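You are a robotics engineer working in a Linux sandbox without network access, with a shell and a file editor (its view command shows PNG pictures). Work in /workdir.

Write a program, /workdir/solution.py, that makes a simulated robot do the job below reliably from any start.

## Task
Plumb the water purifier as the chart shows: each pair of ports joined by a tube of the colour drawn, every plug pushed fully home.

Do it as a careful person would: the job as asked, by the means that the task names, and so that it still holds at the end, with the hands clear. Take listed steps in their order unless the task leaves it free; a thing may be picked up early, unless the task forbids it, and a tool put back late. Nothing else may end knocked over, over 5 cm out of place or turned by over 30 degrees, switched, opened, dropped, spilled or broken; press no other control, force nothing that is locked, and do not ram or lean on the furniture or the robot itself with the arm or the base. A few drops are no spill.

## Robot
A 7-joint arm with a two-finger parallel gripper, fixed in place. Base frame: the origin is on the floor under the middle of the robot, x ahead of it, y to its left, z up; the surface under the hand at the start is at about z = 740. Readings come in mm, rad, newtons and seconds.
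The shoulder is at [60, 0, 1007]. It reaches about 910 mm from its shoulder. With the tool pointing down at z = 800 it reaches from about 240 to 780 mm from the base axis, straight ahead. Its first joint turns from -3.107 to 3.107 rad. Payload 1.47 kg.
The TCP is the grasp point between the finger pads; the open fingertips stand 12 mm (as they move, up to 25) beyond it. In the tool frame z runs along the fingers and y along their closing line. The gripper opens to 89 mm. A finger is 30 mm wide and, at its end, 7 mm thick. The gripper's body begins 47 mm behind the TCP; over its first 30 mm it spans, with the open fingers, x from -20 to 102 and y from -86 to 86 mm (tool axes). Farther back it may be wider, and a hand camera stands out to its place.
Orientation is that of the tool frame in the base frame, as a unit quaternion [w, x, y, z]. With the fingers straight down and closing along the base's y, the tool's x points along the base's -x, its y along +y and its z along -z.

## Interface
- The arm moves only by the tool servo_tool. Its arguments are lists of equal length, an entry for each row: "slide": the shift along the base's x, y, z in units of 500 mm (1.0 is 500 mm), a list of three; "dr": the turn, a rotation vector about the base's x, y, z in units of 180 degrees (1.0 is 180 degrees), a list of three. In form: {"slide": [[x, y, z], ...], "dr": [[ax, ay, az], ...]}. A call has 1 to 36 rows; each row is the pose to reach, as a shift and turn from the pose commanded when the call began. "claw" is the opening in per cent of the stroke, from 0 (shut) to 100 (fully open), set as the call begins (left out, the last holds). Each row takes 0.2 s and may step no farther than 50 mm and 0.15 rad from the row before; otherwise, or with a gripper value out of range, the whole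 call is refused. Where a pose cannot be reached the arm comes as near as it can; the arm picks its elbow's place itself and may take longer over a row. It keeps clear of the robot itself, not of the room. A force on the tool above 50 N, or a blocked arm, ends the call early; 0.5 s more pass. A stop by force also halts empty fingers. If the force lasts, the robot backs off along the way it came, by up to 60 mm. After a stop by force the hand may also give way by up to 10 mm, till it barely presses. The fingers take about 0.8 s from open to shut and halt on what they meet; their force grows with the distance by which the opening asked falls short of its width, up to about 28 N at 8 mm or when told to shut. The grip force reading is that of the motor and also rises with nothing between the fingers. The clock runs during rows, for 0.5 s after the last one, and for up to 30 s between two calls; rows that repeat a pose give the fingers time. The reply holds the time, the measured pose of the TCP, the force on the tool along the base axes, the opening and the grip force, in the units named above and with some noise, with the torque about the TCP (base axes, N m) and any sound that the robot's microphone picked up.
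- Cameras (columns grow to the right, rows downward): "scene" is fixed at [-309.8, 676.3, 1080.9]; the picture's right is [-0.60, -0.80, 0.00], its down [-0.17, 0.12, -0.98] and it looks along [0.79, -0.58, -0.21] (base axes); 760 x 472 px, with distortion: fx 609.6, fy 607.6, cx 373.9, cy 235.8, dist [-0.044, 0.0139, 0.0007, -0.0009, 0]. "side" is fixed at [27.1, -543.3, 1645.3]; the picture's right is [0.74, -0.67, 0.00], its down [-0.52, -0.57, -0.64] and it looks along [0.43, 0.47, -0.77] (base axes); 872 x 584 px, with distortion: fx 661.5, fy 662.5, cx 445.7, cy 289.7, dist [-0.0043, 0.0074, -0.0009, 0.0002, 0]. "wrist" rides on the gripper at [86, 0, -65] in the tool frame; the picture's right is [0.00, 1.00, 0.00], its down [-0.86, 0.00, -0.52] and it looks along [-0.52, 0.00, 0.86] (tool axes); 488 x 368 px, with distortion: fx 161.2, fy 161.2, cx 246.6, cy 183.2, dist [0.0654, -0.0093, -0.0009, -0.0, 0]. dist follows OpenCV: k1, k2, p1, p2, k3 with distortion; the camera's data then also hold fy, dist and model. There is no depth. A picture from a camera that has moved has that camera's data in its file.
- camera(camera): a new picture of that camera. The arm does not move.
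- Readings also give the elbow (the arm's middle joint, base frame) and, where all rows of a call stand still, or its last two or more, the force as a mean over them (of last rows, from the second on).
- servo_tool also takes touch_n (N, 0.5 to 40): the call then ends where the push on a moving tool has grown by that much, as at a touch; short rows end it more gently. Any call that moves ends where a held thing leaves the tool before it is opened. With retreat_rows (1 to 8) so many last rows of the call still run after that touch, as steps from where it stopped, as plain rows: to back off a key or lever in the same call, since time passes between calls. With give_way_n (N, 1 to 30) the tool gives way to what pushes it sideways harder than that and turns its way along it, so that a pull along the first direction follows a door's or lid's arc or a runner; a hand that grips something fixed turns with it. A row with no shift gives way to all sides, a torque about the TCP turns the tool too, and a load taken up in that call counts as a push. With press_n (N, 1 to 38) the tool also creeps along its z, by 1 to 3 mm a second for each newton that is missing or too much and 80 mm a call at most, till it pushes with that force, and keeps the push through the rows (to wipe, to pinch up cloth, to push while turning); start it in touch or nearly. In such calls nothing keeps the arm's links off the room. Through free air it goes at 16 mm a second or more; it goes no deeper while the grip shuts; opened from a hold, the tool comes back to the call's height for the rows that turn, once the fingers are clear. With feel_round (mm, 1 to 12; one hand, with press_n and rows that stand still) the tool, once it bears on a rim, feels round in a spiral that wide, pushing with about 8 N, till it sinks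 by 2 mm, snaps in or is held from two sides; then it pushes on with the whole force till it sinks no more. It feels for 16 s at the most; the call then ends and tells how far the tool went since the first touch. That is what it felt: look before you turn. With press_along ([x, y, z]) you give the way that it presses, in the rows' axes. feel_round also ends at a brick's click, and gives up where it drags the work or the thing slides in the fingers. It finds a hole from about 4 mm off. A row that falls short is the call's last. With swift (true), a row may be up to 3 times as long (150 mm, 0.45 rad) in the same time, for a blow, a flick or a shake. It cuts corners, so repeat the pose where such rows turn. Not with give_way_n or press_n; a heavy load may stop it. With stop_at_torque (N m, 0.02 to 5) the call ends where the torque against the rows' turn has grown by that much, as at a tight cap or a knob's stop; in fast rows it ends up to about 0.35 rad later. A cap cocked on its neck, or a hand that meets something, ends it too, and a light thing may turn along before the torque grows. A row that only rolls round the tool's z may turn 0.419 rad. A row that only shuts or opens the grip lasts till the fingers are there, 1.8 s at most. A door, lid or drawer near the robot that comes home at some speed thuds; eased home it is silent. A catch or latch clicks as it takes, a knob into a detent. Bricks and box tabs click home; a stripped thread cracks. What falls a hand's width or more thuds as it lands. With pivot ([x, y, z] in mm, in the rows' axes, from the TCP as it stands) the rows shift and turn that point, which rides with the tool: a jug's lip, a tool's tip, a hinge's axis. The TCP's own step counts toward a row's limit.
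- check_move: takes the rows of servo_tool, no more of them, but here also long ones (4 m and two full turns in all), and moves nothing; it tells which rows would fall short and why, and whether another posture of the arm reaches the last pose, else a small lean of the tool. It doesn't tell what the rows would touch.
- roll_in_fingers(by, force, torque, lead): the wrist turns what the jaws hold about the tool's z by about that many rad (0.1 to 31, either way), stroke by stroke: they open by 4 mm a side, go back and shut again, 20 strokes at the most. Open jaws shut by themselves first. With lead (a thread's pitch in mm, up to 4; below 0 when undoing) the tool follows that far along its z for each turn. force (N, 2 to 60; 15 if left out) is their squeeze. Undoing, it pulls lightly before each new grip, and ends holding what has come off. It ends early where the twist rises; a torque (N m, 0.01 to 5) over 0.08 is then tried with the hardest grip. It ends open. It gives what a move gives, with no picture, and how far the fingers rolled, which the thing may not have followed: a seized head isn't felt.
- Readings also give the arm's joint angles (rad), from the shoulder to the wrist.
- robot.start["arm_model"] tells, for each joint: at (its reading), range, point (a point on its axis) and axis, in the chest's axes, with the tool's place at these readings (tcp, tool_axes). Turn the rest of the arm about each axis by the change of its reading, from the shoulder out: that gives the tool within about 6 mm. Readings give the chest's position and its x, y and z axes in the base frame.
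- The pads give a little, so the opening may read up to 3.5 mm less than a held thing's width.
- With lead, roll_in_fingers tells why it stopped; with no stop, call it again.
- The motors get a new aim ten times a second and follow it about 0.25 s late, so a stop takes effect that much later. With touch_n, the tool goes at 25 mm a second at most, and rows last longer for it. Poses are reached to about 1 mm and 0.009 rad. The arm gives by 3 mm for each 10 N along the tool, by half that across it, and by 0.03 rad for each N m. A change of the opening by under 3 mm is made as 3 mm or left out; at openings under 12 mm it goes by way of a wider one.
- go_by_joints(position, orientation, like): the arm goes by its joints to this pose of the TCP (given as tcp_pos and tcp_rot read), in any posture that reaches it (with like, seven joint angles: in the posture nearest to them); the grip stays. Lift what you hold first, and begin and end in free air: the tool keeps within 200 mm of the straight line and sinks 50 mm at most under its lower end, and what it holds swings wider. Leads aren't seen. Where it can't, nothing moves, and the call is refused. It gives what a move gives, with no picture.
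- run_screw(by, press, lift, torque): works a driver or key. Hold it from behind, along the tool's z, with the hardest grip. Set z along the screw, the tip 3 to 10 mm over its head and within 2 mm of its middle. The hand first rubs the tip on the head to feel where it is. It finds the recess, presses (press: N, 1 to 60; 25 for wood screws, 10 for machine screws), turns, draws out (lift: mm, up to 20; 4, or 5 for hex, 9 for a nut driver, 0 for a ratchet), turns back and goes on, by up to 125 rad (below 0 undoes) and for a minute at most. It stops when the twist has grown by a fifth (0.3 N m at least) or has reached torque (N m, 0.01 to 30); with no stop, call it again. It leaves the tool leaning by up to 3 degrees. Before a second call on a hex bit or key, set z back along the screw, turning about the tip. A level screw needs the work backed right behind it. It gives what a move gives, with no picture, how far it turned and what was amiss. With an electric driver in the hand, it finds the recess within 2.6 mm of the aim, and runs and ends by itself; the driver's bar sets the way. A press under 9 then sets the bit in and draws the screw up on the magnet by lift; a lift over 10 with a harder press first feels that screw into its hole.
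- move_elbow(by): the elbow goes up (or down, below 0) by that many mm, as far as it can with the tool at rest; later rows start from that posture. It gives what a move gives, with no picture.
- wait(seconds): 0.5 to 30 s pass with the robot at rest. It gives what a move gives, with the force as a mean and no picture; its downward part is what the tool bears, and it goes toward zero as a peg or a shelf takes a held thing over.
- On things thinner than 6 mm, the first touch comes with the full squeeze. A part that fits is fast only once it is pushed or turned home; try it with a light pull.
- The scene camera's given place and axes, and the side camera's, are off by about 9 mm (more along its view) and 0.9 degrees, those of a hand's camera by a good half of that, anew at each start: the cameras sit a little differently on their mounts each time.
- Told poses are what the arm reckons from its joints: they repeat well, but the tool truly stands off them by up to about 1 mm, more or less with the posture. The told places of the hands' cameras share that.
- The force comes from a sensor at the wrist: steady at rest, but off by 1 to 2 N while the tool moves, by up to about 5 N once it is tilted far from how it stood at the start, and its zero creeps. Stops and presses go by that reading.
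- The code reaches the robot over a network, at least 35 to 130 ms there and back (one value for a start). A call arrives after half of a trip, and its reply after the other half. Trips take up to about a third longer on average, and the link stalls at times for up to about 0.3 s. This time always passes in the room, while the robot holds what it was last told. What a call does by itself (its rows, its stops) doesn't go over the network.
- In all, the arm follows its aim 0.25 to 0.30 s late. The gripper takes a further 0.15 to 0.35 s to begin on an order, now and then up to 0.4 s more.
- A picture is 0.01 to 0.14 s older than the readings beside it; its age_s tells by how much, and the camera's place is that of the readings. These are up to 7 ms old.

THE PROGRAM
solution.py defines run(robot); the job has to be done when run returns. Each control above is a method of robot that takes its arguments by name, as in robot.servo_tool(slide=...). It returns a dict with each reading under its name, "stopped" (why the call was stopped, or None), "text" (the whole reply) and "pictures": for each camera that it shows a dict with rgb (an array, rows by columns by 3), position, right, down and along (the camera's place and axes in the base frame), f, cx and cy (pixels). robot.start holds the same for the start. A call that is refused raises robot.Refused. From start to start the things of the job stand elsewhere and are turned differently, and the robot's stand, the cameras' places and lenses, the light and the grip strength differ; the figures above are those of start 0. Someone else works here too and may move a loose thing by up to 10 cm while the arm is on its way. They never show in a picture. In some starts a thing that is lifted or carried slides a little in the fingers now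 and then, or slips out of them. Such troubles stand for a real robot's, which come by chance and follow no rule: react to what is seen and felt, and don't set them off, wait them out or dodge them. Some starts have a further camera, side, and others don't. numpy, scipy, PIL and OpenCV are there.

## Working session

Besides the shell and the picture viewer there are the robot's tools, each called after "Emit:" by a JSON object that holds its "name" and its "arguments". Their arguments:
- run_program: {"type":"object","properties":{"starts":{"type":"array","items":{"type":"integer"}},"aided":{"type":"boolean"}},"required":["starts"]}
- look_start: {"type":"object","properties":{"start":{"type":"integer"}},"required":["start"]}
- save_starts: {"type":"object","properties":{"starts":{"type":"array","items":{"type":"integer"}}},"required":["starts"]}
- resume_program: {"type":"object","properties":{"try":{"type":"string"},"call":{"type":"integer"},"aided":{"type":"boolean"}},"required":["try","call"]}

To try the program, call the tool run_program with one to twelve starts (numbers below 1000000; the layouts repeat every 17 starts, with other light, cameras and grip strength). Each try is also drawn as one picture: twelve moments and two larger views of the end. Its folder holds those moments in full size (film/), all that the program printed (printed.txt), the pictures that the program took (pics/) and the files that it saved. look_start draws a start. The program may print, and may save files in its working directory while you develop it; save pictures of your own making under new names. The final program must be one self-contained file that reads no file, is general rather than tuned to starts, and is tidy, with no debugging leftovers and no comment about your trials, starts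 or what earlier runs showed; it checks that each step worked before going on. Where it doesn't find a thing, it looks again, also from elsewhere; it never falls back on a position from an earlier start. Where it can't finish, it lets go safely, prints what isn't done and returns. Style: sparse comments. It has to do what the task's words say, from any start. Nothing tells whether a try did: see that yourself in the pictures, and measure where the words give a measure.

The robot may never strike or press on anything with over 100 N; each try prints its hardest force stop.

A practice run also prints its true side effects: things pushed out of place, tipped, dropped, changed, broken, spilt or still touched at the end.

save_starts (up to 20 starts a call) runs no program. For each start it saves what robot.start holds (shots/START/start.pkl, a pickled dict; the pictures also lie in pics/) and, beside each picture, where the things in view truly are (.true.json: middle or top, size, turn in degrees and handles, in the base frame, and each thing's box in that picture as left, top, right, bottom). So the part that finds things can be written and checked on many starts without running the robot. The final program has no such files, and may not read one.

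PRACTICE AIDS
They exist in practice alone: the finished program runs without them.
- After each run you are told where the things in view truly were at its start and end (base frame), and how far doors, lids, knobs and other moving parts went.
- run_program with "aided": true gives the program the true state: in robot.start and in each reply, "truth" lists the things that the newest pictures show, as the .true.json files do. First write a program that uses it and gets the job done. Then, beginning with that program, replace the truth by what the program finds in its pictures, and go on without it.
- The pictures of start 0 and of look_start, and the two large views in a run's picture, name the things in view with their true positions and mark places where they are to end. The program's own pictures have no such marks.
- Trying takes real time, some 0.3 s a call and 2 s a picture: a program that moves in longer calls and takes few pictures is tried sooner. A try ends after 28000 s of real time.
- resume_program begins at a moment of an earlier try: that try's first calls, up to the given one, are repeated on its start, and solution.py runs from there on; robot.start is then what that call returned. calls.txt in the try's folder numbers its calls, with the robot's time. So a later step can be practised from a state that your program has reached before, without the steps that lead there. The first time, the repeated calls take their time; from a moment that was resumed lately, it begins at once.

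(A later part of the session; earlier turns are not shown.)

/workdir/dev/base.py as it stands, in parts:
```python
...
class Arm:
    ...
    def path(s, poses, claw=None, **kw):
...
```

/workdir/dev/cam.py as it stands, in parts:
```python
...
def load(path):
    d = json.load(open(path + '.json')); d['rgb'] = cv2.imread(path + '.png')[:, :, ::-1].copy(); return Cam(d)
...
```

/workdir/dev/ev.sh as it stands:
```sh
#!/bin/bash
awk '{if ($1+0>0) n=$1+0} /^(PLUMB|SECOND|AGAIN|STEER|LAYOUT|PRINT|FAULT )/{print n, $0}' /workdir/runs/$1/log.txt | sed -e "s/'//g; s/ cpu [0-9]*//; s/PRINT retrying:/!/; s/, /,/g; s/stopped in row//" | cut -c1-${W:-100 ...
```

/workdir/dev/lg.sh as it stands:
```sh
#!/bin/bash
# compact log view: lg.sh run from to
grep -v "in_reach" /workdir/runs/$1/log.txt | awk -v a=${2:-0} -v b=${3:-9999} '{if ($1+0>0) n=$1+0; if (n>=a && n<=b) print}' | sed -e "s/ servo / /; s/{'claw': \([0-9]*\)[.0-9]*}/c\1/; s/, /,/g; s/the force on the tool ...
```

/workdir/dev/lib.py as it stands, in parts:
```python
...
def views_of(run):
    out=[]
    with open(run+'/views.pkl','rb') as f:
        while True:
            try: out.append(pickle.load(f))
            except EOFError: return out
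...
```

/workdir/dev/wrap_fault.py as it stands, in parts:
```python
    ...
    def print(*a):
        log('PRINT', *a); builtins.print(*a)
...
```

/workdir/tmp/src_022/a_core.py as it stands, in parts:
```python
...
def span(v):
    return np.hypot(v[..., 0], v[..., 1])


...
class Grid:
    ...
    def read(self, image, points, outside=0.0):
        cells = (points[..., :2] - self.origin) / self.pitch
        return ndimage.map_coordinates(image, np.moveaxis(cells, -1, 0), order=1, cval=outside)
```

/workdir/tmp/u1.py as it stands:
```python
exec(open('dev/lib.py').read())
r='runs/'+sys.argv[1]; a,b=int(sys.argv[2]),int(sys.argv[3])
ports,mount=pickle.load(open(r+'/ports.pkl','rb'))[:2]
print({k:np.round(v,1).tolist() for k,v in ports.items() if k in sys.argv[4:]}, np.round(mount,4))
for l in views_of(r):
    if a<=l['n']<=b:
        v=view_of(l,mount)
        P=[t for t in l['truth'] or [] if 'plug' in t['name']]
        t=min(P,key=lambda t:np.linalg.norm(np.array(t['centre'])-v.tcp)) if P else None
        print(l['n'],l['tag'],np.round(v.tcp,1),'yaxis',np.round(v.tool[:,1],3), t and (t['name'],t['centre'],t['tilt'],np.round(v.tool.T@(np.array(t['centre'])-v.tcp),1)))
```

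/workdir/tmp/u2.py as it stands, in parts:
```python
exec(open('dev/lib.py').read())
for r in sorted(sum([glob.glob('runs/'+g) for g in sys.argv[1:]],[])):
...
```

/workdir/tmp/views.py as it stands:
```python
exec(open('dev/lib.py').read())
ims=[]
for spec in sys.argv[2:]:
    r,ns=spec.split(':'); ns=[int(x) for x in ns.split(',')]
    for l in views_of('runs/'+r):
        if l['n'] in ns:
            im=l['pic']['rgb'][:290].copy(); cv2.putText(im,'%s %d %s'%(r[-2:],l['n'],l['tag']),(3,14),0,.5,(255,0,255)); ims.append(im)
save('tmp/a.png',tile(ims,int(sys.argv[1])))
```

```bash
cd /workdir && cat dev/dbg.py; python - <<'E'
import json,glob
f=sorted(glob.glob('/workdir/shots/8/pics/*.true.json'))
for x in f:
    d=json.load(open(x)); T=d if isinstance(d,list) else d.get('things',d)
    print(x,[t['name'] for t in T] if isinstance(T,list) else T)
E
cat > tmp/u3.py <<'E'
exec(open('dev/lib.py').read())
for r in sorted(sum([glob.glob('runs/'+g) for g in sys.argv[1:]],[])):
    if not os.path.exists(r+'/views.pkl'): continue
    ports,mount=pickle.load(open(r+'/ports.pkl','rb'))[:2]; last={}; worst=0
    for l in views_of(r):
        for t in l['truth'] or []:
            c=np.array(t['centre'])
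            if 'plug' in t['name'] and c[2]<814 and c[2]>809 and t['tilt']<3:
                k=min(ports,key=lambda k:span(ports[k]-c)); d=(c-ports[k])[:2]
                if span(d)<25:
                    worst=max(worst,span(d))
                    if k in last and np.abs(d-last[k][0]).max()>1.5: print(r[5:],k,last[k][1],l['n'],last[k][0],d)
                    last[k]=(d,l['n'])
    print(r[5:],'worst %.1f'%worst)
E
python tmp/u3.py '024_*' '022_*' '021_*' '019_*' 2>&1 | cut -c1-200
```

```text
import builtins, pickle, time
def log(*a):
    with open('log.txt','a') as f: builtins.print(*a,file=f)
STD=['t','tcp_pos','tcp_rot','force','mean force','wrist_torque','gripper_width','finger_force','joint angles','elbow',"joints allow a turn about the tool's z of",'chest position','chest axes','stops so far']
class Spy:
    def __init__(s, robot):
        s.r=robot; s.start=robot.start; s.Refused=robot.Refused; s.n=0; s.last=robot.start; s.pics=[]
        import sys; s.sys=sys
    def where(s):
        f=s.sys._getframe(2); names=[]
        while f and f.f_code.co_name!='run':
            if f.f_code.co_name not in ('follow','move','hurry','rest','look','<lambda>','call','<listcomp>'): names.append(f.f_code.co_name)
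            f=f.f_back
        return names[0] if names else ''
    def __getattr__(s, name):
        def call(**kw):
            s.n+=1; w=s.where()
            try: o=getattr(s.r,name)(**kw)
            except s.Refused as e:
                log(s.n,w,name,'REFUSED',e); raise
            if name=='camera':
                d=dict(o['pictures'][kw['camera']]); d['rgb']=np.array(d['rgb'],np.uint8)
                rec=dict(n=s.n,tag=w,pic=d,tcp=s.last['tcp_pos'],rot=s.last['tcp_rot'],w=s.last['gripper_width'],truth=o.get('truth'),t=s.last['t'])
                with open('views.pkl','ab') as f: pickle.dump(rec,f)
                log(s.n,w,'pic')
            elif name=='check_move': log(s.n,w,'check',o['text'][:300].replace('\n',' | '))
            else:
                s.last=o
                log(s.n,w,name[:5],len(kw.get('slide',[])),{k:v for k,v in kw.items() if k not in('slide','dr','press_along','swift','position','orientation','like')} or '','t',o['t'],np.round(o['tcp_pos'],1).tolist(),'F',o['force'],'w',o['gripper_width'],'q',np.round(o['joint angles'],2).tolist(),*[l[:110] for l in o['text'].split('\n') if l.split(':')[0] not in STD])
            return o
        return call

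def _traced(f):
    def g(*a, **k):
        o = f(*a, **k); log('   ', f.__name__, *[np.round(x, 2).tolist() for x in (o if isinstance(o, tuple) else [o])]); return o
    return g
for _n in ('standing_tube', 'hanging_plug', 'held_plug', 'hole_beside', 'lying_plug'): globals()[_n] = _traced(globals()[_n])
/workdir/shots/8/pics/000_scene.true.json ['red tube', 'red tube plug', 'red tube plug', 'white tube', 'white tube plug', 'white tube plug', 'white tube', 'white tube plug', 'white tube plug', 'white tube', 'white tube plug', 'white tube plug', 'blue tube', 'blue tube plug', 'blue tube plug', 'blue tube']
/workdir/shots/8/pics/000_side.true.json ['red tube', 'red tube plug', 'red tube plug', 'white tube', 'white tube plug', 'white tube plug', 'white tube', 'white tube plug', 'white tube plug', 'white tube', 'white tube plug', 'white tube plug', 'blue tube', 'blue tube plug', 'blue tube plug', 'blue tube']
/workdir/shots/8/pics/000_wrist.true.json ['red tube', 'red tube plug', 'red tube plug', 'white tube', 'white tube plug', 'white tube plug', 'white tube', 'white tube plug', 'white tube plug', 'white tube', 'white tube plug', 'white tube plug', 'blue tube', 'blue tube plug', 'blue tube plug', 'blue tube']
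019_start37 worst 2.6
019_start43 worst 0.0
019_start46 worst 0.0
021_start55 worst 1.5
021_start56 worst 2.1
021_start60 worst 2.5
021_start63 worst 2.6
022_start53 worst 2.3
022_start57 worst 2.8
022_start61 worst 1.9
022_start62 worst 2.3
022_start64 worst 2.6
022_start65 worst 2.4
022_start66 worst 1.7
022_start67 worst 1.3
024_start68 worst 1.8
024_start69 worst 1.8
024_start71 worst 1.9
024_start75 worst 2.3
024_start76 CARBON IN 384 403 [-0.71 -1.98] [ -4.71 -12.98]
024_start76 SEDIMENT OUT 384 403 [-0.73 -2.32] [ -5.73 -17.32]
024_start76 TASTE IN 384 403 [ 0.33 -2.29] [-5.67 -4.29]
024_start76 MEMBRANE OUT 384 403 [-0.69 -2.63] [-5.69 -8.63]
024_start76 CARBON OUT 384 448 [ 0.06 -2.91] [-19.94 -12.91]
024_start76 CARBON IN 459 467 [ -4.71 -12.98] [-1.71 -4.98]
024_start76 SEDIMENT OUT 459 467 [ -5.73 -17.32] [-2.73 -6.32]
024_start76 PUMP IN 384 467 [-0.34 -2.49] [-7.34 -5.49]
024_start76 CARBON OUT 459 467 [-19.94 -12.91] [-5.94 -4.91]
024_start76 MEMBRANE IN 459 467 [-20.92  -8.56] [-5.92 -3.56]
024_start76 TASTE IN 459 467 [-5.67 -4.29] [-1.67 -2.29]
024_start76 MEMBRANE OUT 459 467 [-5.69 -8.63] [-2.69 -3.63]
024_start76 worst 23.8
024_start81 worst 1.9
```

```bash
cd /workdir && W=190 dev/lg.sh 024_start76 383 404; echo; W=190 dev/lg.sh 024_start76 438 468 | grep -v "^ "; grep -n "" runs/024_start76/printed.txt | tail -20
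```

```text
383 go 26  t 607.7 [526.2,147.0,860.5] F [0.8,0.1,0.1] w 14.0 q [0.23,0.24,-0.2,2.17,0.95,0.99,0.94]
384 sight pic
    hole_beside [526.34,168.57,806.83] 0.6600000262260437
    held_plug [-8.8,-2.2,23.06]
385 go 1  t 608.5 [524.8,147.5,851.4] F [0.2,0.9,-0.2] w 14.0 q [0.23,0.26,-0.19,2.17,0.96,0.97,0.92]
386 seat 6 {touch_n: 4} t 610.6 [524.7,147.1,842.4] F [0.6,0.3,-0.3] w 13.7 q [0.23,0.28,-0.19,2.17,0.98,0.96,0.9] stopped in row 6: touch
387 press_in 8 {press_n: 20,give_way_n: 2} t 612.8 [525.6,146.0,833.6] F [-0.5,-0.4,17.1] w 13.7 q [0.21,0.31,-0.18,2.16,1.02,0.98,0.85]
388 press_in 4 {press_n: 1.5,give_way_n: 2} t 614.2 [525.3,146.4,833.8] F [3.8,1.5,2.2] w 13.7 q [0.22,0.3,-0.18,2.17,1.01,0.97,0.86]
389 press_in 3  t 615.4 [525.2,146.4,833.9] F [6.0,2.0,-4.2] w 13.7 q [0.22,0.3,-0.18,2.17,1.01,0.96,0.86]
390 push_home 1 c29 t 617.1 [523.1,146.5,834.9] F [0.6,0.9,-0.4] w 25.6 q [0.22,0.3,-0.18,2.17,1.0,0.97,0.87]
391 push_home 4  t 618.5 [525.9,156.6,862.6] F [1.1,0.4,-0.3] w 25.6 q [0.41,0.18,-0.21,2.17,0.54,0.8,1.38]
392 push_home 1 c0 t 620.0 [525.8,157.6,862.9] F [0.2,0.4,-0.4] w 5.0 q [0.41,0.18,-0.21,2.17,0.54,0.8,1.38]
393 push_home 7 {press_n: 22,give_way_n: 1} t 622.0 [526.8,156.5,859.8] F [-3.2,-1.1,21.4] w 5.0 q [0.4,0.19,-0.2,2.17,0.57,0.79,1.34]
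394 push_home 4 {press_n: 31,give_way_n: 1} t 623.4 [526.2,156.0,855.2] F [-3.7,-0.7,28.2] w 5.0 q [0.39,0.21,-0.2,2.17,0.6,0.8,1.31] heard: snap
395 push_home 5 {press_n: 3,give_way_n: 1} t 624.9 [523.7,155.5,856.4] F [3.1,0.7,3.6] w 5.0 q [0.39,0.2,-0.2,2.17,0.59,0.81,1.32]
396 finish_plug 1 c33 t 626.7 [521.0,155.3,851.8] F [0.6,0.8,-0.4] w 29.9 q [0.39,0.2,-0.2,2.19,0.59,0.79,1.31]
397 finish_plug 1  t 627.5 [521.7,124.4,874.0] F [0.5,0.6,-0.3] w 29.9 q [0.35,0.14,-0.23,2.19,0.55,0.86,1.29]
FAULT inward MEMBRANE IN
STEER MEMBRANE IN 91 cpu 30
398 go 14 c0 t 631.0 [575.5,244.2,969.3] F [0.8,0.2,-0.2] w 0.0 q [0.44,0.34,0.01,1.6,0.0,1.21,0.14]
399 steer 25 {touch_n: 10} t 643.5 [436.5,157.3,886.7] F [2.2,5.2,-4.1] w 0.0 q [0.41,-0.09,-0.02,2.39,0.01,0.84,0.08] stopped in row 20: touch
400 steer 15  t 647.1 [436.0,157.0,887.0] F [3.0,6.4,-1.0] w 0.0 q [0.41,-0.1,-0.01,2.4,-0.01,0.84,0.1]
401 rise 2  t 648.9 [435.2,155.8,972.2] F [0.2,0.4,-0.6] w 0.0 q [0.4,-0.21,-0.01,2.25,-0.01,1.1,0.1]
SECOND (white,MEMBRANE IN,PUMP OUT) cpu 31
402 go 9 c100 t 652.1 [525.8,202.2,1028.1] F [0.2,0.7,-0.6] w 88.9 q [0.45,0.03,-0.16,1.86,0.3,1.19,-1.41]
403 find_free_end pic
    standing_tube [352.29,131.55,893.34] [-0.86,-0.28,-0.43] 1.45
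404 go 5 c100 t 654.2 [522.2,329.8,986.3] F [0.6,0.6,-0.7] w 88.9 q [0.7,0.42,-0.03,1.42,-0.13,1.42,-0.9]

438 go 4 c100 t 707.2 [580.7,169.9,993.7] F [0.3,0.3,-0.6] w 88.9 q [0.95,0.15,-0.65,1.86,0.06,0.99,0.25]
439 repose go_by 0  t 708.8 [581.2,169.5,994.1] F [0.5,0.8,-0.5] w 88.9 q [0.34,0.12,-0.01,1.86,-0.06,0.99,0.34]
440 find_free_end pic
STEER MEMBRANE IN -164 cpu 34
441 go 5 c0 t 710.8 [469.0,98.3,968.6] F [0.3,0.4,-0.8] w 0.0 q [0.29,-0.16,-0.05,2.21,-0.01,1.09,-0.07]
442 steer 20 {touch_n: 10} t 723.3 [518.1,258.4,888.9] F [0.2,0.3,-0.4] w 0.0 q [0.41,0.27,0.11,1.94,-0.04,0.94,0.23]
443 steer 15  t 726.9 [517.9,258.5,888.9] F [0.2,0.4,-0.6] w 0.0 q [0.41,0.26,0.11,1.94,-0.04,0.93,0.23]
444 rise 2  t 727.9 [517.1,258.1,970.8] F [0.5,0.2,-0.5] w 0.0 q [0.4,0.18,0.12,1.81,-0.02,1.15,0.22]
PRINT retrying: the tubes free end had swung out of reach
445 recover 1 c36 t 729.3 [517.3,258.2,971.2] F [0.2,0.4,-0.6] w 32.0 q [0.4,0.18,0.12,1.81,-0.02,1.15,0.22]
446 recover 1  t 730.1 [536.0,263.7,986.7] F [0.5,0.7,-0.3] w 32.0 q [0.4,0.24,0.12,1.69,-0.03,1.21,0.22]
SECOND (white,MEMBRANE IN,PUMP OUT) cpu 34
447 go 8 c100 t 732.3 [525.6,202.6,1026.6] F [0.6,0.6,0.0] w 88.9 q [0.21,0.03,0.09,1.87,0.29,1.18,-1.39]
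448 find_free_end pic
449 go 5 c100 t 734.5 [522.4,330.2,984.7] F [0.4,0.4,-0.4] w 88.9 q [0.52,0.43,0.21,1.42,-0.23,1.42,-0.83]
450 find_free_end pic
451 go 14 c100 t 738.3 [526.2,160.6,1021.3] F [0.0,0.1,-0.5] w 88.9 q [0.45,0.04,-0.02,1.85,-0.22,1.25,1.63]
452 go 4 c100 t 739.7 [526.8,134.2,1026.8] F [0.6,0.7,-0.5] w 88.9 q [0.44,0.1,-0.04,1.75,-0.26,1.4,2.0]
453 find_free_end pic
454 go 14 c100 t 743.6 [493.7,154.2,1007.2] F [0.5,0.7,0.2] w 88.9 q [0.67,-0.16,-0.38,2.13,0.14,1.04,-1.01]
455 go 11 c100 t 746.4 [471.0,167.2,994.2] F [0.3,0.5,-0.5] w 88.9 q [0.71,0.03,-0.36,1.9,0.07,1.37,-2.83]
456 find_free_end pic
457 go 14 c100 t 750.1 [567.2,170.4,994.3] F [0.3,0.7,-0.6] w 88.9 q [0.68,0.08,-0.37,1.92,0.06,0.98,-0.16]
458 go 4 c100 t 751.5 [581.2,170.6,994.1] F [0.1,0.7,-0.4] w 88.9 q [0.7,0.14,-0.38,1.85,0.0,1.0,0.3]
459 find_free_end pic
STEER MEMBRANE IN 148 cpu 36
460 go 6 c0 t 753.7 [435.9,164.8,969.0] F [0.8,0.4,-0.3] w 0.0 q [0.73,-0.2,-0.3,2.24,-0.07,1.1,0.17]
461 steer 14 {touch_n: 10} t 760.5 [452.5,219.8,880.6] F [-1.2,-3.1,-0.3] w 0.0 q [0.75,0.07,-0.25,2.22,0.03,0.88,0.2] stopped in row 8: touch
462 steer 15  t 764.1 [452.5,219.8,880.6] F [-1.3,-2.8,-0.3] w 0.0 q [0.75,0.07,-0.25,2.22,0.03,0.88,0.19]
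463 rise 3  t 766.1 [453.5,221.3,972.4] F [0.7,0.4,-0.5] w 0.0 q [0.74,-0.04,-0.23,2.07,-0.01,1.14,0.22]
PRINT retrying: the tubes free end had swung out of reach
464 recover 1 c36 t 768.2 [453.5,221.3,972.9] F [0.0,0.5,0.0] w 32.0 q [0.74,-0.04,-0.23,2.07,-0.01,1.14,0.22]
465 recover 1  t 769.0 [472.8,227.3,989.6] F [0.6,0.3,0.2] w 32.0 q [0.74,0.01,-0.23,1.96,0.0,1.2,0.2]
SECOND (white,MEMBRANE IN,PUMP OUT) cpu 36
466 go 9 c100 t 771.4 [526.0,202.8,1027.9] F [0.3,0.6,0.0] w 88.9 q [0.62,0.03,-0.33,1.87,0.3,1.18,-1.4]
467 find_free_end pic
468 go 5 c100 t 773.5 [522.3,330.6,985.9] F [0.6,0.6,-0.5] w 88.9 q [0.88,0.43,-0.27,1.42,-0.03,1.4,-0.95]
1:retrying: injected seat failure
2:retrying: the free plug was not seen clearly
3:retrying: the tube's free end had swung out of reach
4:retrying: injected drop
5:retrying: the free plug was not seen clearly
6:retrying: the free plug was not seen clearly
7:retrying: the tube's free end had swung out of reach
8:retrying: the tube's free end had swung out of reach
9:retrying: a move ended early: stopped in row 5: the held thing left the tool; the commanded pose is now the measured one
10:retrying: the plug did not go in
11:retrying: the plug did not go in
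12:retrying: the plug did not go in
13:retrying: the free plug was not seen clearly
14:retrying: the free plug was not seen clearly
15:retrying: the free plug was not seen clearly
16:retrying: a move ended early: stopped in row 5: the held thing left the tool; the commanded pose is now the measured one
17:retrying: a move ended early: stopped in row 4: the held thing left the tool; the commanded pose is now the measured one
18:retrying: the plug did not go in
19:not done: the red tube from SEDIMENT IN to SUPPLY
20:not done: the blue tube from TASTE OUT to FAUCET
```

```bash
cd /workdir && W=190 dev/lg.sh 024_start76 514 524;  W=190 dev/lg.sh 024_start76 1260 1283 | grep -v "^ "; python tmp/views.py 3 024_start76:517,519,529,1263,1265,1275,1277
```

```text
514 finish_plug 1 c33 t 840.7 [533.5,237.1,862.2] F [0.7,0.2,-0.8] w 29.9 q [0.61,0.69,-0.01,1.37,-0.29,1.56,-0.52]
515 finish_plug 1  t 841.6 [545.4,266.7,884.2] F [0.4,0.1,-0.8] w 29.9 q [0.64,0.79,-0.0,1.14,-0.28,1.69,-0.53]
516 go 8 c100 t 843.9 [508.6,322.9,974.0] F [1.0,0.6,0.0] w 88.9 q [0.4,0.18,0.16,1.85,0.21,1.0,-1.14]
517 view_side pic
CHOOSE blue(0.0) red(0.0) cpu 39
PLUMB (blue,TASTE OUT,FAUCET) cost 0 at [631. 528. 746.] grip 7 heading -89 cpu 40
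518 go 13 c33 t 849.0 [576.1,521.1,817.4] F [1.4,0.4,-0.1] w 30.2 q [1.42,0.98,-0.74,1.58,-0.51,0.22,1.47]
519 find_again pic
    lying_plug [632.36,526.03,746.16] [0.99,0.11,0.0] 1.41
521 go 2 c33 t 850.1 [619.8,525.4,789.9] F [0.9,0.7,-0.8] w 30.2 q [1.28,1.1,-0.67,1.38,-0.47,0.24,1.42]
522 close_on 4 {touch_n: 5} t 851.6 [620.3,524.7,767.9] F [0.9,0.2,-0.1] w 30.2 q [1.27,1.16,-0.68,1.36,-0.46,0.22,1.45]
523 close_on 1 c0 t 853.2 [620.2,524.7,767.8] F [1.3,0.4,-0.4] w 13.7 q [1.27,1.16,-0.68,1.36,-0.46,0.22,1.45]
FAULT carry TASTE OUT
524 go 13  t 854.7 [615.4,507.0,852.4] F [1.2,0.7,-0.6] w 0.0 q [1.15,0.94,-0.47,1.25,-0.29,0.67,1.23] stopped in row 5: the held thing left the tool; the commanded pose is now the measured 
PRINT retrying: a move ended early: stopped in row 5: the held thing left the tool; the commanded pose is now the measured one
1260 recover 1  t 1743.5 [341.2,353.5,924.7] F [0.6,-1.0,0.0] w 88.9 q [1.06,0.42,0.08,1.66,-0.44,1.66,-0.55]
1261 rise 2  t 1744.5 [341.2,353.4,971.4] F [1.2,-1.0,-0.7] w 88.9 q [1.06,0.38,0.09,1.58,-0.44,1.77,-0.59]
1262 go 7 c100 t 1746.5 [508.5,321.5,973.1] F [0.8,-0.7,0.0] w 88.9 q [0.57,0.18,-0.03,1.85,0.26,1.01,-1.18]
1263 view_side pic
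CHOOSE blue(0.0) cpu 52
PLUMB (blue,TASTE OUT,FAUCET) cost 0 at [647. 527. 746.] grip 6 heading -89 cpu 52
1264 go 13 c33 t 1750.7 [592.0,521.1,817.1] F [1.5,-0.5,0.5] w 29.5 q [1.49,1.09,-0.86,1.55,-0.07,0.2,1.16]
1265 find_again pic
1267 go 2 c33 t 1751.8 [635.2,524.4,789.7] F [0.9,-0.7,0.4] w 29.5 q [1.34,1.21,-0.79,1.35,-0.06,0.21,1.13]
1268 close_on 4 {touch_n: 5} t 1753.3 [635.1,523.8,767.5] F [1.6,-1.1,0.6] w 29.5 q [1.33,1.26,-0.8,1.32,-0.05,0.19,1.16]
1269 close_on 1 c0 t 1754.7 [635.0,523.9,767.5] F [1.4,-0.5,0.7] w 13.7 q [1.33,1.26,-0.8,1.32,-0.05,0.19,1.16]
1270 go 27  t 1756.2 [631.3,507.7,849.6] F [0.9,-0.8,-0.2] w 0.0 q [1.26,1.05,-0.7,1.23,0.0,0.61,1.06] stopped in row 5: the held thing left the tool; the commanded pose is now the measured 
PRINT retrying: a move ended early: stopped in row 5: the held thing left the tool; the commanded pose is now the measured one
1271 recover 1 c36 t 1757.6 [631.3,507.9,849.7] F [0.8,-0.7,-0.2] w 32.0 q [1.26,1.04,-0.7,1.23,0.0,0.61,1.06]
1272 recover 1  t 1758.6 [636.3,507.1,874.5] F [1.3,-0.6,0.5] w 32.0 q [1.25,1.02,-0.7,1.2,0.0,0.65,1.03]
1273 rise 3  t 1759.9 [636.1,507.5,971.0] F [1.1,-0.7,0.2] w 32.0 q [1.23,0.91,-0.7,1.09,-0.02,0.84,0.96]
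1274 go 10 c100 t 1762.5 [508.2,321.9,973.8] F [1.3,-0.5,-0.1] w 88.9 q [0.63,0.18,-0.09,1.85,0.27,1.01,-1.18]
1275 view_side pic
CHOOSE blue(0.0) cpu 53
PLUMB (blue,TASTE OUT,FAUCET) cost 1 at [660. 528. 746.] grip 6 heading -89 cpu 53
1276 go 13 c33 t 1766.7 [605.8,521.7,817.3] F [1.4,-0.5,0.2] w 30.2 q [1.47,1.13,-0.86,1.5,0.04,0.21,1.06]
1277 find_again pic
1279 go 2 c33 t 1767.8 [648.9,524.5,790.1] F [1.1,-0.7,0.5] w 30.2 q [1.31,1.25,-0.81,1.28,0.05,0.24,1.04]
1280 close_on 4 {touch_n: 5} t 1769.3 [648.8,524.7,768.1] F [1.3,-0.7,0.5] w 30.2 q [1.3,1.3,-0.81,1.25,0.06,0.22,1.06]
1281 close_on 1 c0 t 1770.5 [648.8,524.7,768.1] F [1.3,-0.8,0.5] w 13.7 q [1.3,1.3,-0.81,1.25,0.06,0.22,1.06]
1282 go 27  t 1771.8 [646.6,513.8,843.3] F [1.4,-1.1,-0.4] w 0.0 q [1.26,1.12,-0.75,1.18,0.08,0.56,1.0] stopped in row 4: the held thing left the tool; the commanded pose is now the measured
PRINT retrying: a move ended early: stopped in row 4: the held thing left the tool; the commanded pose is now the measured one
1283 recover 1 c36 t 1773.1 [647.0,513.8,843.5] F [1.2,-1.3,0.3] w 32.0 q [1.26,1.12,-0.75,1.18,0.08,0.56,1.0]
```

View /workdir/tmp/a.png

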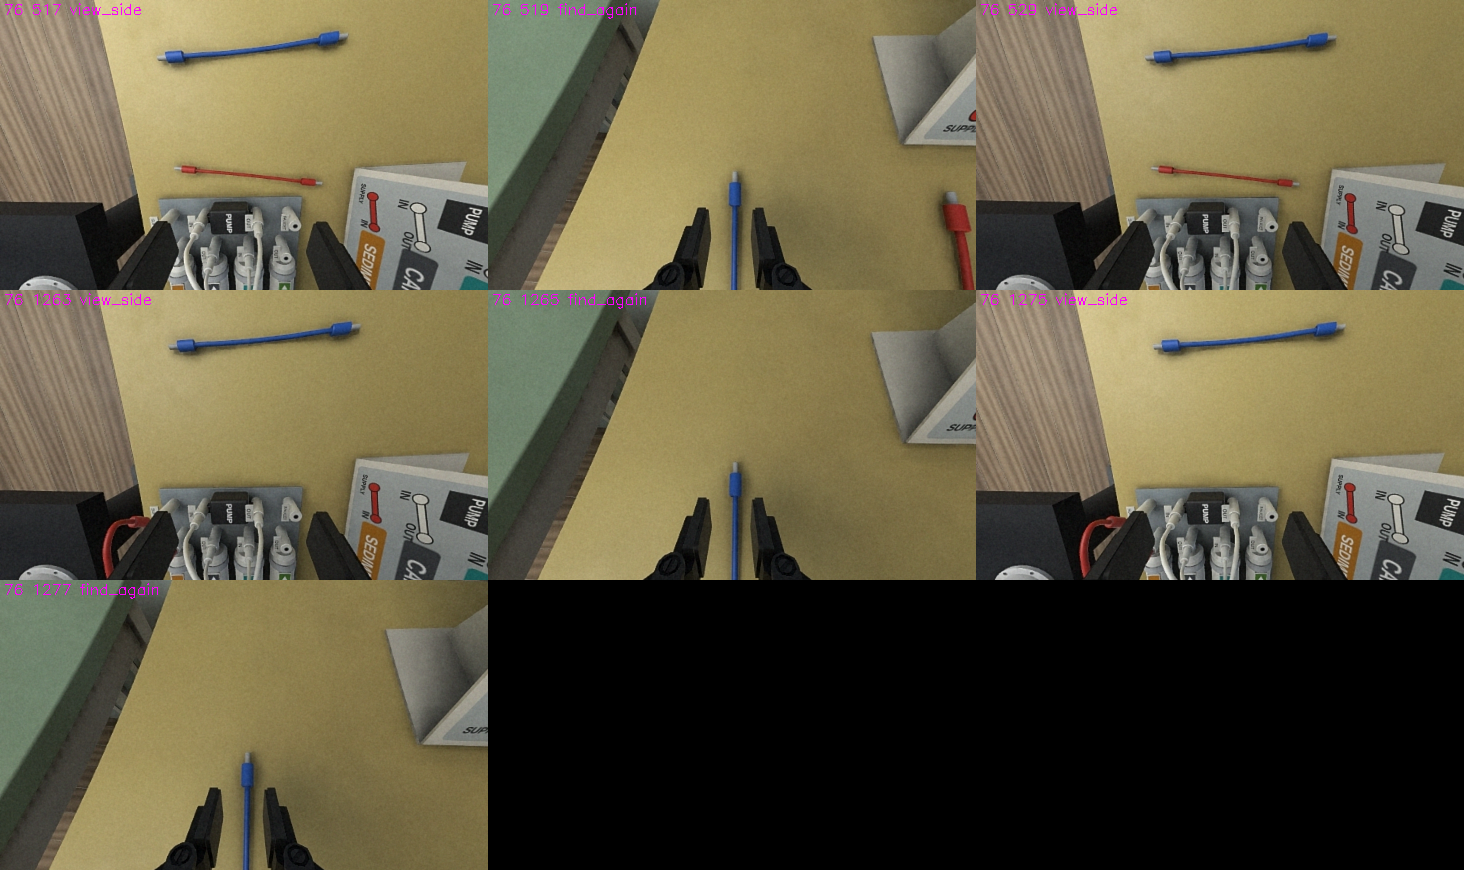

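```bash
cd /workdir && grep -H "held thing left" runs/*/log.txt | grep -v PRINT | sed -e 's/runs.//; s/.log.txt//' | awk '{print $1,$2,$3,$4,$5,$6,$7,$8,$9}' ; dev/ev.sh 024_start71 | grep -v "^[0-9]* SECOND"; echo; dev/ev.sh 024_start69
```

```text
018_start20:345 go servo 27 t 505.8 [374.3, 229.8, 852.8]
018_start20:458 go servo 27 t 685.6 [383.7, 314.7, 846.1]
018_start32:364 go servo 27 t 571.4 [686.6, 353.0, 854.4]
022_start53:135 go servo 26 t 219.4 [549.6, -166.3, 843.9]
022_start61:283 go servo 26 t 467.6 [584.6, 480.6, 878.8]
024_start76:524 go servo 13 t 854.7 [615.4, 507.0, 852.4]
024_start76:1270 go servo 27 t 1756.2 [631.3, 507.7, 849.6]
024_start76:1282 go servo 27 t 1771.8 [646.6, 513.8, 843.3]
23 PLUMB (black,DRAIN,RESTRICTOR OUT) cost 0 at [ 597. -473.  747.] grip 7 heading 92
30 FAULT seat1 DRAIN
31 ! injected seat failure
36 PLUMB (black,WASTE,RESTRICTOR IN) cost 1 at [ 738. -422.  747.] grip 4 heading 92
95 PLUMB (blue,MEMBRANE OUT,TASTE IN) cost 1 at [ 737. -356.  747.] grip 1 heading 92
156 PLUMB (black,DRAIN,RESTRICTOR OUT) cost 25 at [ 595. -467.  747.] grip 13 heading 92
209 PLUMB (white,SEDIMENT OUT,CARBON IN) cost 3 at [ 661. -313.  747.] grip 5 heading 92
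231 FAULT inward SEDIMENT OUT
231 STEER SEDIMENT OUT 272
263 PLUMB (white,CARBON OUT,PUMP IN) cost 8 at [679. 217. 747.] grip -26 heading -88
313 PLUMB (red,SEDIMENT IN,SUPPLY) cost 34 at [364. 228. 747.] grip 185 heading -88
319 FAULT carry SEDIMENT IN
322 ! injected drop
326 PLUMB (white,MEMBRANE IN,PUMP OUT) cost 15 at [377. 322. 747.] grip -137 heading -88
475 ! the plug did not go in
482 PLUMB (white,MEMBRANE IN,PUMP OUT) cost 0 at [557. 471. 747.] grip 39 heading -58
516 FAULT above PUMP OUT
518 ! injected drop
534 ! the free plug was not seen clearly
583 PLUMB (blue,TASTE OUT,FAUCET) cost 0 at [708. 400. 747.] grip 1 heading -88
692 PRINT not done: the red tube from SEDIMENT IN to SUPPLY

22 LAYOUT blue [[438.0,-325.0],[642.0,-212.0]]
32 PLUMB (black,WASTE,RESTRICTOR IN) cost 0 at [ 552. -283.  747.] grip 5 heading 86
53 SECOND (black,WASTE,RESTRICTOR IN)
94 PLUMB (blue,MEMBRANE OUT,TASTE IN) cost 0 at [ 492. -367.  747.] grip -14 heading 86
115 SECOND (blue,MEMBRANE OUT,TASTE IN)
126 FAULT mid MEMBRANE OUT
129 ! injected drop
131 SECOND (blue,MEMBRANE OUT,TASTE IN)
157 PLUMB (black,DRAIN,RESTRICTOR OUT) cost 3 at [ 564. -246.  747.] grip -0 heading 71
178 SECOND (black,DRAIN,RESTRICTOR OUT)
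213 PLUMB (white,SEDIMENT OUT,CARBON IN) cost 50 at [ 298. -151.  747.] grip -201 heading 86
219 FAULT carry SEDIMENT OUT
222 ! injected drop
232 PLUMB (white,CARBON OUT,PUMP IN) cost 0 at [494. 474. 747.] grip -2 heading -94
254 SECOND (white,CARBON OUT,PUMP IN)
294 PLUMB (blue,TASTE OUT,FAUCET) cost 1 at [612. 511. 747.] grip -12 heading -94
315 SECOND (blue,TASTE OUT,FAUCET)
327 FAULT above FAUCET
330 ! injected drop
333 SECOND (blue,TASTE OUT,FAUCET)
362 ! the plug is not in its port
365 SECOND (blue,TASTE OUT,FAUCET)
382 ! the free plug was not seen clearly
384 SECOND (blue,TASTE OUT,FAUCET)
398 STEER TASTE OUT -88
402 ! the tubes free end had swung out of reach
404 SECOND (blue,TASTE OUT,FAUCET)
418 STEER TASTE OUT -88
422 ! the tubes free end had swung out of reach
424 SECOND (blue,TASTE OUT,FAUCET)
445 ! the fingers closed to 5 mm
448 SECOND (blue,TASTE OUT,FAUCET)
463 STEER TASTE OUT -88
467 ! the tubes free end had swung out of reach
471 PLUMB (red,SEDIMENT IN,SUPPLY) cost 8 at [578. 450. 747.] grip 25 heading -94
685 ! the plug did not go in
691 LAYOUT white [[308.0,-136.0],[421.0,69.0]]
701 PLUMB (white,MEMBRANE IN,PUMP OUT) cost 0 at [531. 383. 747.] grip -3 heading -94
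705 ! a move ended early:  2: the force on the tool passed its limit at 50 N (the readings are from 
708 SECOND (blue,TASTE OUT,FAUCET)
721 STEER TASTE OUT -87
725 ! the tubes free end had swung out of reach
729 PLUMB (white,SEDIMENT OUT,CARBON IN) cost 0 at [ 459. -315.  747.] grip -27 heading 86
781 ! the plug is not in its port
786 PLUMB (white,MEMBRANE IN,PUMP OUT) cost 25 at [532. 384. 747.] grip -2 heading -94
790 ! a move ended early: None
799 PLUMB (red,SEDIMENT IN,SUPPLY) cost 35 at [584. 447. 747.] grip 15 heading -94
816 ! a move ended early:  1: the arm was blocked (arm near the robots body); the commanded pose is 
819 SECOND (blue,TASTE OUT,FAUCET)
842 ! a move ended early: None
848 LAYOUT white [[615.0,-15.0],[656.0,214.0]]
848 ! a tube cannot be reached
853 PLUMB (red,SEDIMENT IN,SUPPLY) cost 34 at [351. 440. 747.] grip 177 heading -94
1087 ! the plug did not go in
1094 LAYOUT white [[614.0,-16.0],[657.0,212.0]]
1094 ! a tube cannot be reached
1099 PLUMB (white,MEMBRANE IN,PUMP OUT) cost 28 at [298. 396. 747.] grip 176 heading -94
1103 ! a move ended early: None
1106 SECOND (blue,TASTE OUT,FAUCET)
1110 STEER TASTE OUT -88
1114 ! the tubes free end had swung out of reach
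1122 PLUMB (white,MEMBRANE IN,PUMP OUT) cost 50 at [531. 384. 747.] grip -2 heading -94
1126 ! a move ended early: None
1135 LAYOUT white [[644.0,182.0],[608.0,-49.0]]
1135 ! a tube cannot be reached
1137 SECOND (blue,TASTE OUT,FAUCET)
1151 STEER TASTE OUT -89
1155 ! the tubes free end had swung out of reach
1163 PLUMB (white,MEMBRANE IN,PUMP OUT) cost 53 at [298. 395. 747.] grip 175 heading -94
1167 ! a move ended early: None
1176 PLUMB (white,SEDIMENT OUT,CARBON IN) cost 52 at [298. 396. 747.] grip 176 heading 86
1180 ! a move ended early: None
1188 PRINT not done: the white tube from SEDIMENT OUT to CARBON IN
1188 PRINT not done: the red tube from SEDIMENT IN to SUPPLY
1188 PRINT not done: the white tube from MEMBRANE IN to PUMP OUT
1188 PRINT not done: the blue tube from TASTE OUT to FAUCET
```

```bash
cd /workdir && W=170 dev/lg.sh 024_start71 325 365 | cut -c1-150; python tmp/u1.py 024_start71 326 480 "MEMBRANE IN"; python tmp/sights.py 024_start71:334,352,380,420
```

```text
325 go 8 c100 t 527.7 [539.2,233.0,974.9] F [-0.4,-0.2,0.2] w 88.8 q [0.0,0.16,0.39,1.88,0.2,1.05,-1.32]
326 view_side pic
CHOOSE blue(1.0) white(0.0) cpu 30
PLUMB (white,MEMBRANE IN,PUMP OUT) cost 15 at [377. 322. 747.] grip -137 heading -88 cpu 31
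327 go 15 c34 t 533.8 [411.4,277.2,1042.8] F [0.2,1.7,-2.5] w 30.8 q [-0.92,-0.58,1.58,1.81,-0.08,1.46,1.77]
328 go 12 c34 t 537.0 [400.4,343.9,819.0] F [0.8,0.8,-0.5] w 30.8 q [-1.91,-1.34,1.98,0.88,0.81,2.23,2.73]
329 find_again pic
    lying_plug [377.21,321.79,747.48] [-0.91,-0.41,0.0] 1.43
331 go 1 c34 t 538.7 [386.2,330.3,791.3] F [0.7,0.6,-0.9] w 30.8 q [-1.79,-1.35,1.96,1.08,0.81,2.13,2.66]
332 close_on 4 {touch_n: 5} t 540.9 [386.2,330.9,769.8] F [0.7,0.4,-0.5] w 30.8 q [-1.8,-1.39,1.97,1.08,0.83,2.11,2.67]
333 close_on 1 c0 t 542.3 [386.3,331.0,770.1] F [0.7,0.6,0.5] w 14.5 q [-1.8,-1.39,1.97,1.08,0.83,2.11,2.67]
334 go 25  t 548.0 [559.2,57.4,862.2] F [0.3,-0.1,0.9] w 14.5 q [-2.44,-0.58,2.14,1.95,1.15,1.44,0.71]
335 sight pic
    hole_beside [557.81,78.86,807.12] 0.6499999761581421
    held_plug [-5.9,-0.4,26.51]
336 go 1  t 548.9 [557.6,58.2,856.8] F [0.2,-0.4,1.1] w 14.5 q [-2.44,-0.59,2.14,1.96,1.16,1.43,0.7]
337 seat 6 {touch_n: 4} t 550.5 [558.1,58.5,850.1] F [0.4,-0.2,1.6] w 14.5 q [-2.45,-0.6,2.15,1.96,1.17,1.43,0.7] stopped in row 5: touch
338 go 1  t 551.3 [557.9,58.7,854.4] F [0.6,-0.6,0.8] w 14.5 q [-2.44,-0.59,2.14,1.96,1.17,1.43,0.7]
339 go 1  t 552.1 [557.4,59.6,856.4] F [0.4,0.1,0.9] w 14.5 q [-2.44,-0.59,2.14,1.96,1.16,1.43,0.7]
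340 seat 6 {touch_n: 4} t 553.8 [557.9,59.7,850.1] F [-0.1,-0.3,1.9] w 14.5 q [-2.44,-0.61,2.14,1.96,1.18,1.43,0.7] stopped in row 6: touch
341 go 1  t 554.6 [557.8,59.6,854.3] F [0.3,-0.2,0.9] w 14.5 q [-2.44,-0.6,2.14,1.96,1.17,1.43,0.7]
342 go 1  t 555.4 [557.9,56.0,856.5] F [0.3,-0.1,0.8] w 14.5 q [-2.44,-0.6,2.13,1.96,1.16,1.44,0.7]
343 seat 6 {touch_n: 4} t 557.1 [558.5,55.6,849.8] F [0.6,-0.4,1.8] w 14.5 q [-2.45,-0.61,2.14,1.96,1.18,1.44,0.69] stopped in row 6: touch
344 go 1  t 557.9 [558.5,56.0,854.4] F [0.3,-0.3,0.8] w 14.5 q [-2.44,-0.6,2.13,1.96,1.17,1.44,0.7]
345 go 1  t 558.7 [557.6,62.7,856.4] F [0.5,-0.1,1.3] w 14.5 q [-2.42,-0.6,2.13,1.96,1.17,1.43,0.71]
346 seat 6 {touch_n: 4} t 560.4 [557.9,62.7,850.0] F [0.3,-0.2,1.9] w 14.5 q [-2.43,-0.61,2.13,1.96,1.18,1.43,0.7] stopped in row 6: touch
347 go 1  t 561.2 [557.3,63.1,854.1] F [0.3,-0.1,1.0] w 14.5 q [-2.42,-0.6,2.12,1.97,1.18,1.43,0.69]
348 go 1  t 561.9 [557.6,65.8,856.3] F [0.3,-0.3,0.5] w 14.5 q [-2.41,-0.59,2.12,1.97,1.18,1.43,0.7]
349 seat 6 {touch_n: 4} t 563.7 [557.4,66.4,849.4] F [0.1,0.4,1.9] w 14.5 q [-2.41,-0.61,2.13,1.97,1.2,1.43,0.69] stopped in row 6: touch
350 press_in 8 {press_n: 20,give_way_n: 2} t 565.9 [557.0,65.6,835.2] F [-3.6,-0.4,18.4] w 14.5 q [-2.46,-0.66,2.16,1.95,1.22,1.46,0.65]
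351 press_in 4 {press_n: 1.5,give_way_n: 2} t 567.3 [555.3,66.4,835.5] F [2.9,-0.2,1.2] w 14.0 q [-2.42,-0.64,2.14,1.98,1.22,1.43,0.66]
352 press_in 3  t 568.4 [555.1,66.3,837.5] F [0.4,-0.1,1.0] w 14.0 q [-2.42,-0.64,2.13,1.97,1.21,1.43,0.67]
353 press_in 3  t 569.6 [555.3,66.3,839.7] F [0.5,-0.4,0.6] w 14.0 q [-2.42,-0.64,2.13,1.97,1.21,1.44,0.67]
354 press_in 3  t 570.8 [555.4,66.5,840.7] F [0.3,-0.2,0.6] w 14.0 q [-2.42,-0.63,2.13,1.97,1.21,1.44,0.67]
355 go 1  t 571.6 [554.5,66.7,866.2] F [0.5,0.3,1.2] w 14.0 q [-2.38,-0.59,2.08,1.97,1.17,1.45,0.72]
356 sight pic
    hole_beside [558.34,78.88,807.05] 0.699999988079071
    held_plug [-6.23,-1.0,26.12]
357 go 1  t 572.4 [558.1,53.1,856.6] F [0.4,0.0,0.7] w 14.0 q [-2.43,-0.63,2.1,1.94,1.18,1.48,0.69]
358 seat 6 {touch_n: 4} t 574.2 [558.4,53.1,849.4] F [1.4,-0.9,2.0] w 14.0 q [-2.43,-0.64,2.1,1.95,1.19,1.47,0.68] stopped in row 6: touch
359 go 1  t 575.0 [558.0,53.3,853.4] F [0.6,-0.2,0.9] w 14.0 q [-2.43,-0.63,2.1,1.95,1.19,1.47,0.68]
360 go 1  t 575.8 [557.4,57.2,864.5] F [0.4,-0.5,0.7] w 14.0 q [-2.4,-0.61,2.08,1.96,1.18,1.47,0.7]
361 sight pic
    hole_beside [558.31,78.88,807.36] 0.6600000262260437
    held_plug [-7.19,-0.6,24.97]
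362 go 1  t 576.6 [558.1,58.3,855.1] F [0.3,-0.4,0.9] w 14.0 q [-2.41,-0.63,2.09,1.96,1.2,1.47,0.69]
363 seat 6 {touch_n: 4} t 578.2 [557.8,58.1,849.9] F [0.4,-0.2,1.9] w 14.0 q [-2.41,-0.64,2.1,1.96,1.21,1.46,0.68] stopped in row 5: touch
364 go 1  t 579.0 [557.7,57.9,854.1] F [0.1,0.0,0.9] w 14.0 q [-2.41,-0.63,2.09,1.96,1.2,1.47,0.68]
365 go 1  t 579.7 [558.5,59.8,855.3] F [0.4,-0.2,0.8] w 14.0 q [-2.4,-0.63,2.09,1.96,1.2,1.47,0.69]
{'MEMBRANE IN': [559.0, 78.9, 807.5]} [ 6.77  0.74  1.15 -0.   -0.   -0.01]
326 view_side [539.2 233.  974.9] yaxis [ 1.    0.04 -0.  ] ('white tube plug', [469.0, 142.0, 812.0], 1, array([-125.4,  -73.4,  136.5]))
329 find_again [400.4 343.9 819. ] yaxis [-0.69  0.72 -0.  ] ('white tube plug', [370.0, 317.0, 747.0], 90, array([-29.1,   1.8,  77.3]))
335 sight [559.2  57.4 862.2] yaxis [-1.   -0.04 -0.  ] ('white tube plug', [557.0, 80.0, 838.0], 5, array([-1.8,  1.4, 33.1]))
356 sight [554.5  66.7 866.2] yaxis [-1.   -0.04  0.01] ('white tube plug', [554.0, 91.0, 843.0], 6, array([-3.7, -0.6, 33.4]))
361 sight [557.4  57.2 864.5] yaxis [-1.   -0.04 -0.  ] ('white tube plug', [557.0, 82.0, 841.0], 5, array([-3.8, -0.5, 34. ]))
382 sight [555.8  65.7 864.4] yaxis [-1.   -0.04  0.  ] ('white tube plug', [555.0, 90.0, 841.0], 8, array([-3.8, -0.3, 33.5]))
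387 sight [558.5  56.9 863.5] yaxis [-1.   -0.04 -0.01] ('white tube plug', [558.0, 82.0, 840.0], 8, array([-4.1, -0.4, 34.1]))
405 sight [557.3  63.9 863.7] yaxis [-1.   -0.04  0.  ] ('white tube plug', [557.0, 90.0, 841.0], 13, array([-5.5, -0.8, 34.1]))
414 sight [558.1  66.3 863.5] yaxis [-1.   -0.04 -0.  ] ('white tube plug', [557.0, 92.0, 841.0], 13, array([-5.2,  0.2, 33.8]))
419 sight [560.7  57.9 863.2] yaxis [-1.   -0.04 -0.  ] ('white tube plug', [560.0, 84.0, 841.0], 13, array([-5.7, -0.3, 33.8]))
428 sight [553.7  59.6 863.2] yaxis [-1.   -0.03  0.  ] ('white tube plug', [553.0, 89.0, 843.0], 28, array([-9.6, -0.3, 34.4]))
437 sight [553.5  60.  862. ] yaxis [-1.   -0.04  0.01] ('white tube plug', [552.0, 92.0, 843.0], 39, array([-12.3,   0. ,  35.2]))
446 sight [554.8  56.  863.5] yaxis [-1.   -0.03 -0.  ] ('white tube plug', [554.0, 89.0, 847.0], 46, array([-14.5,  -0.3,  33.9]))
455 sight [557.1  60.9 863.7] yaxis [-1.   -0.04  0.  ] ('white tube plug', [556.0, 94.0, 847.0], 45, array([-14.7,  -0.3,  34. ]))
464 sight [557.4  64.6 862.2] yaxis [-1.   -0.04  0.  ] ('white tube plug', [556.0, 97.0, 845.0], 45, array([-13.8,  -0. ,  34. ]))
473 sight [555.1  53.4 862.6] yaxis [-1.   -0.04 -0.  ] ('white tube plug', [554.0, 87.0, 846.0], 48, array([-15.2,  -0.1,  34.3]))
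```

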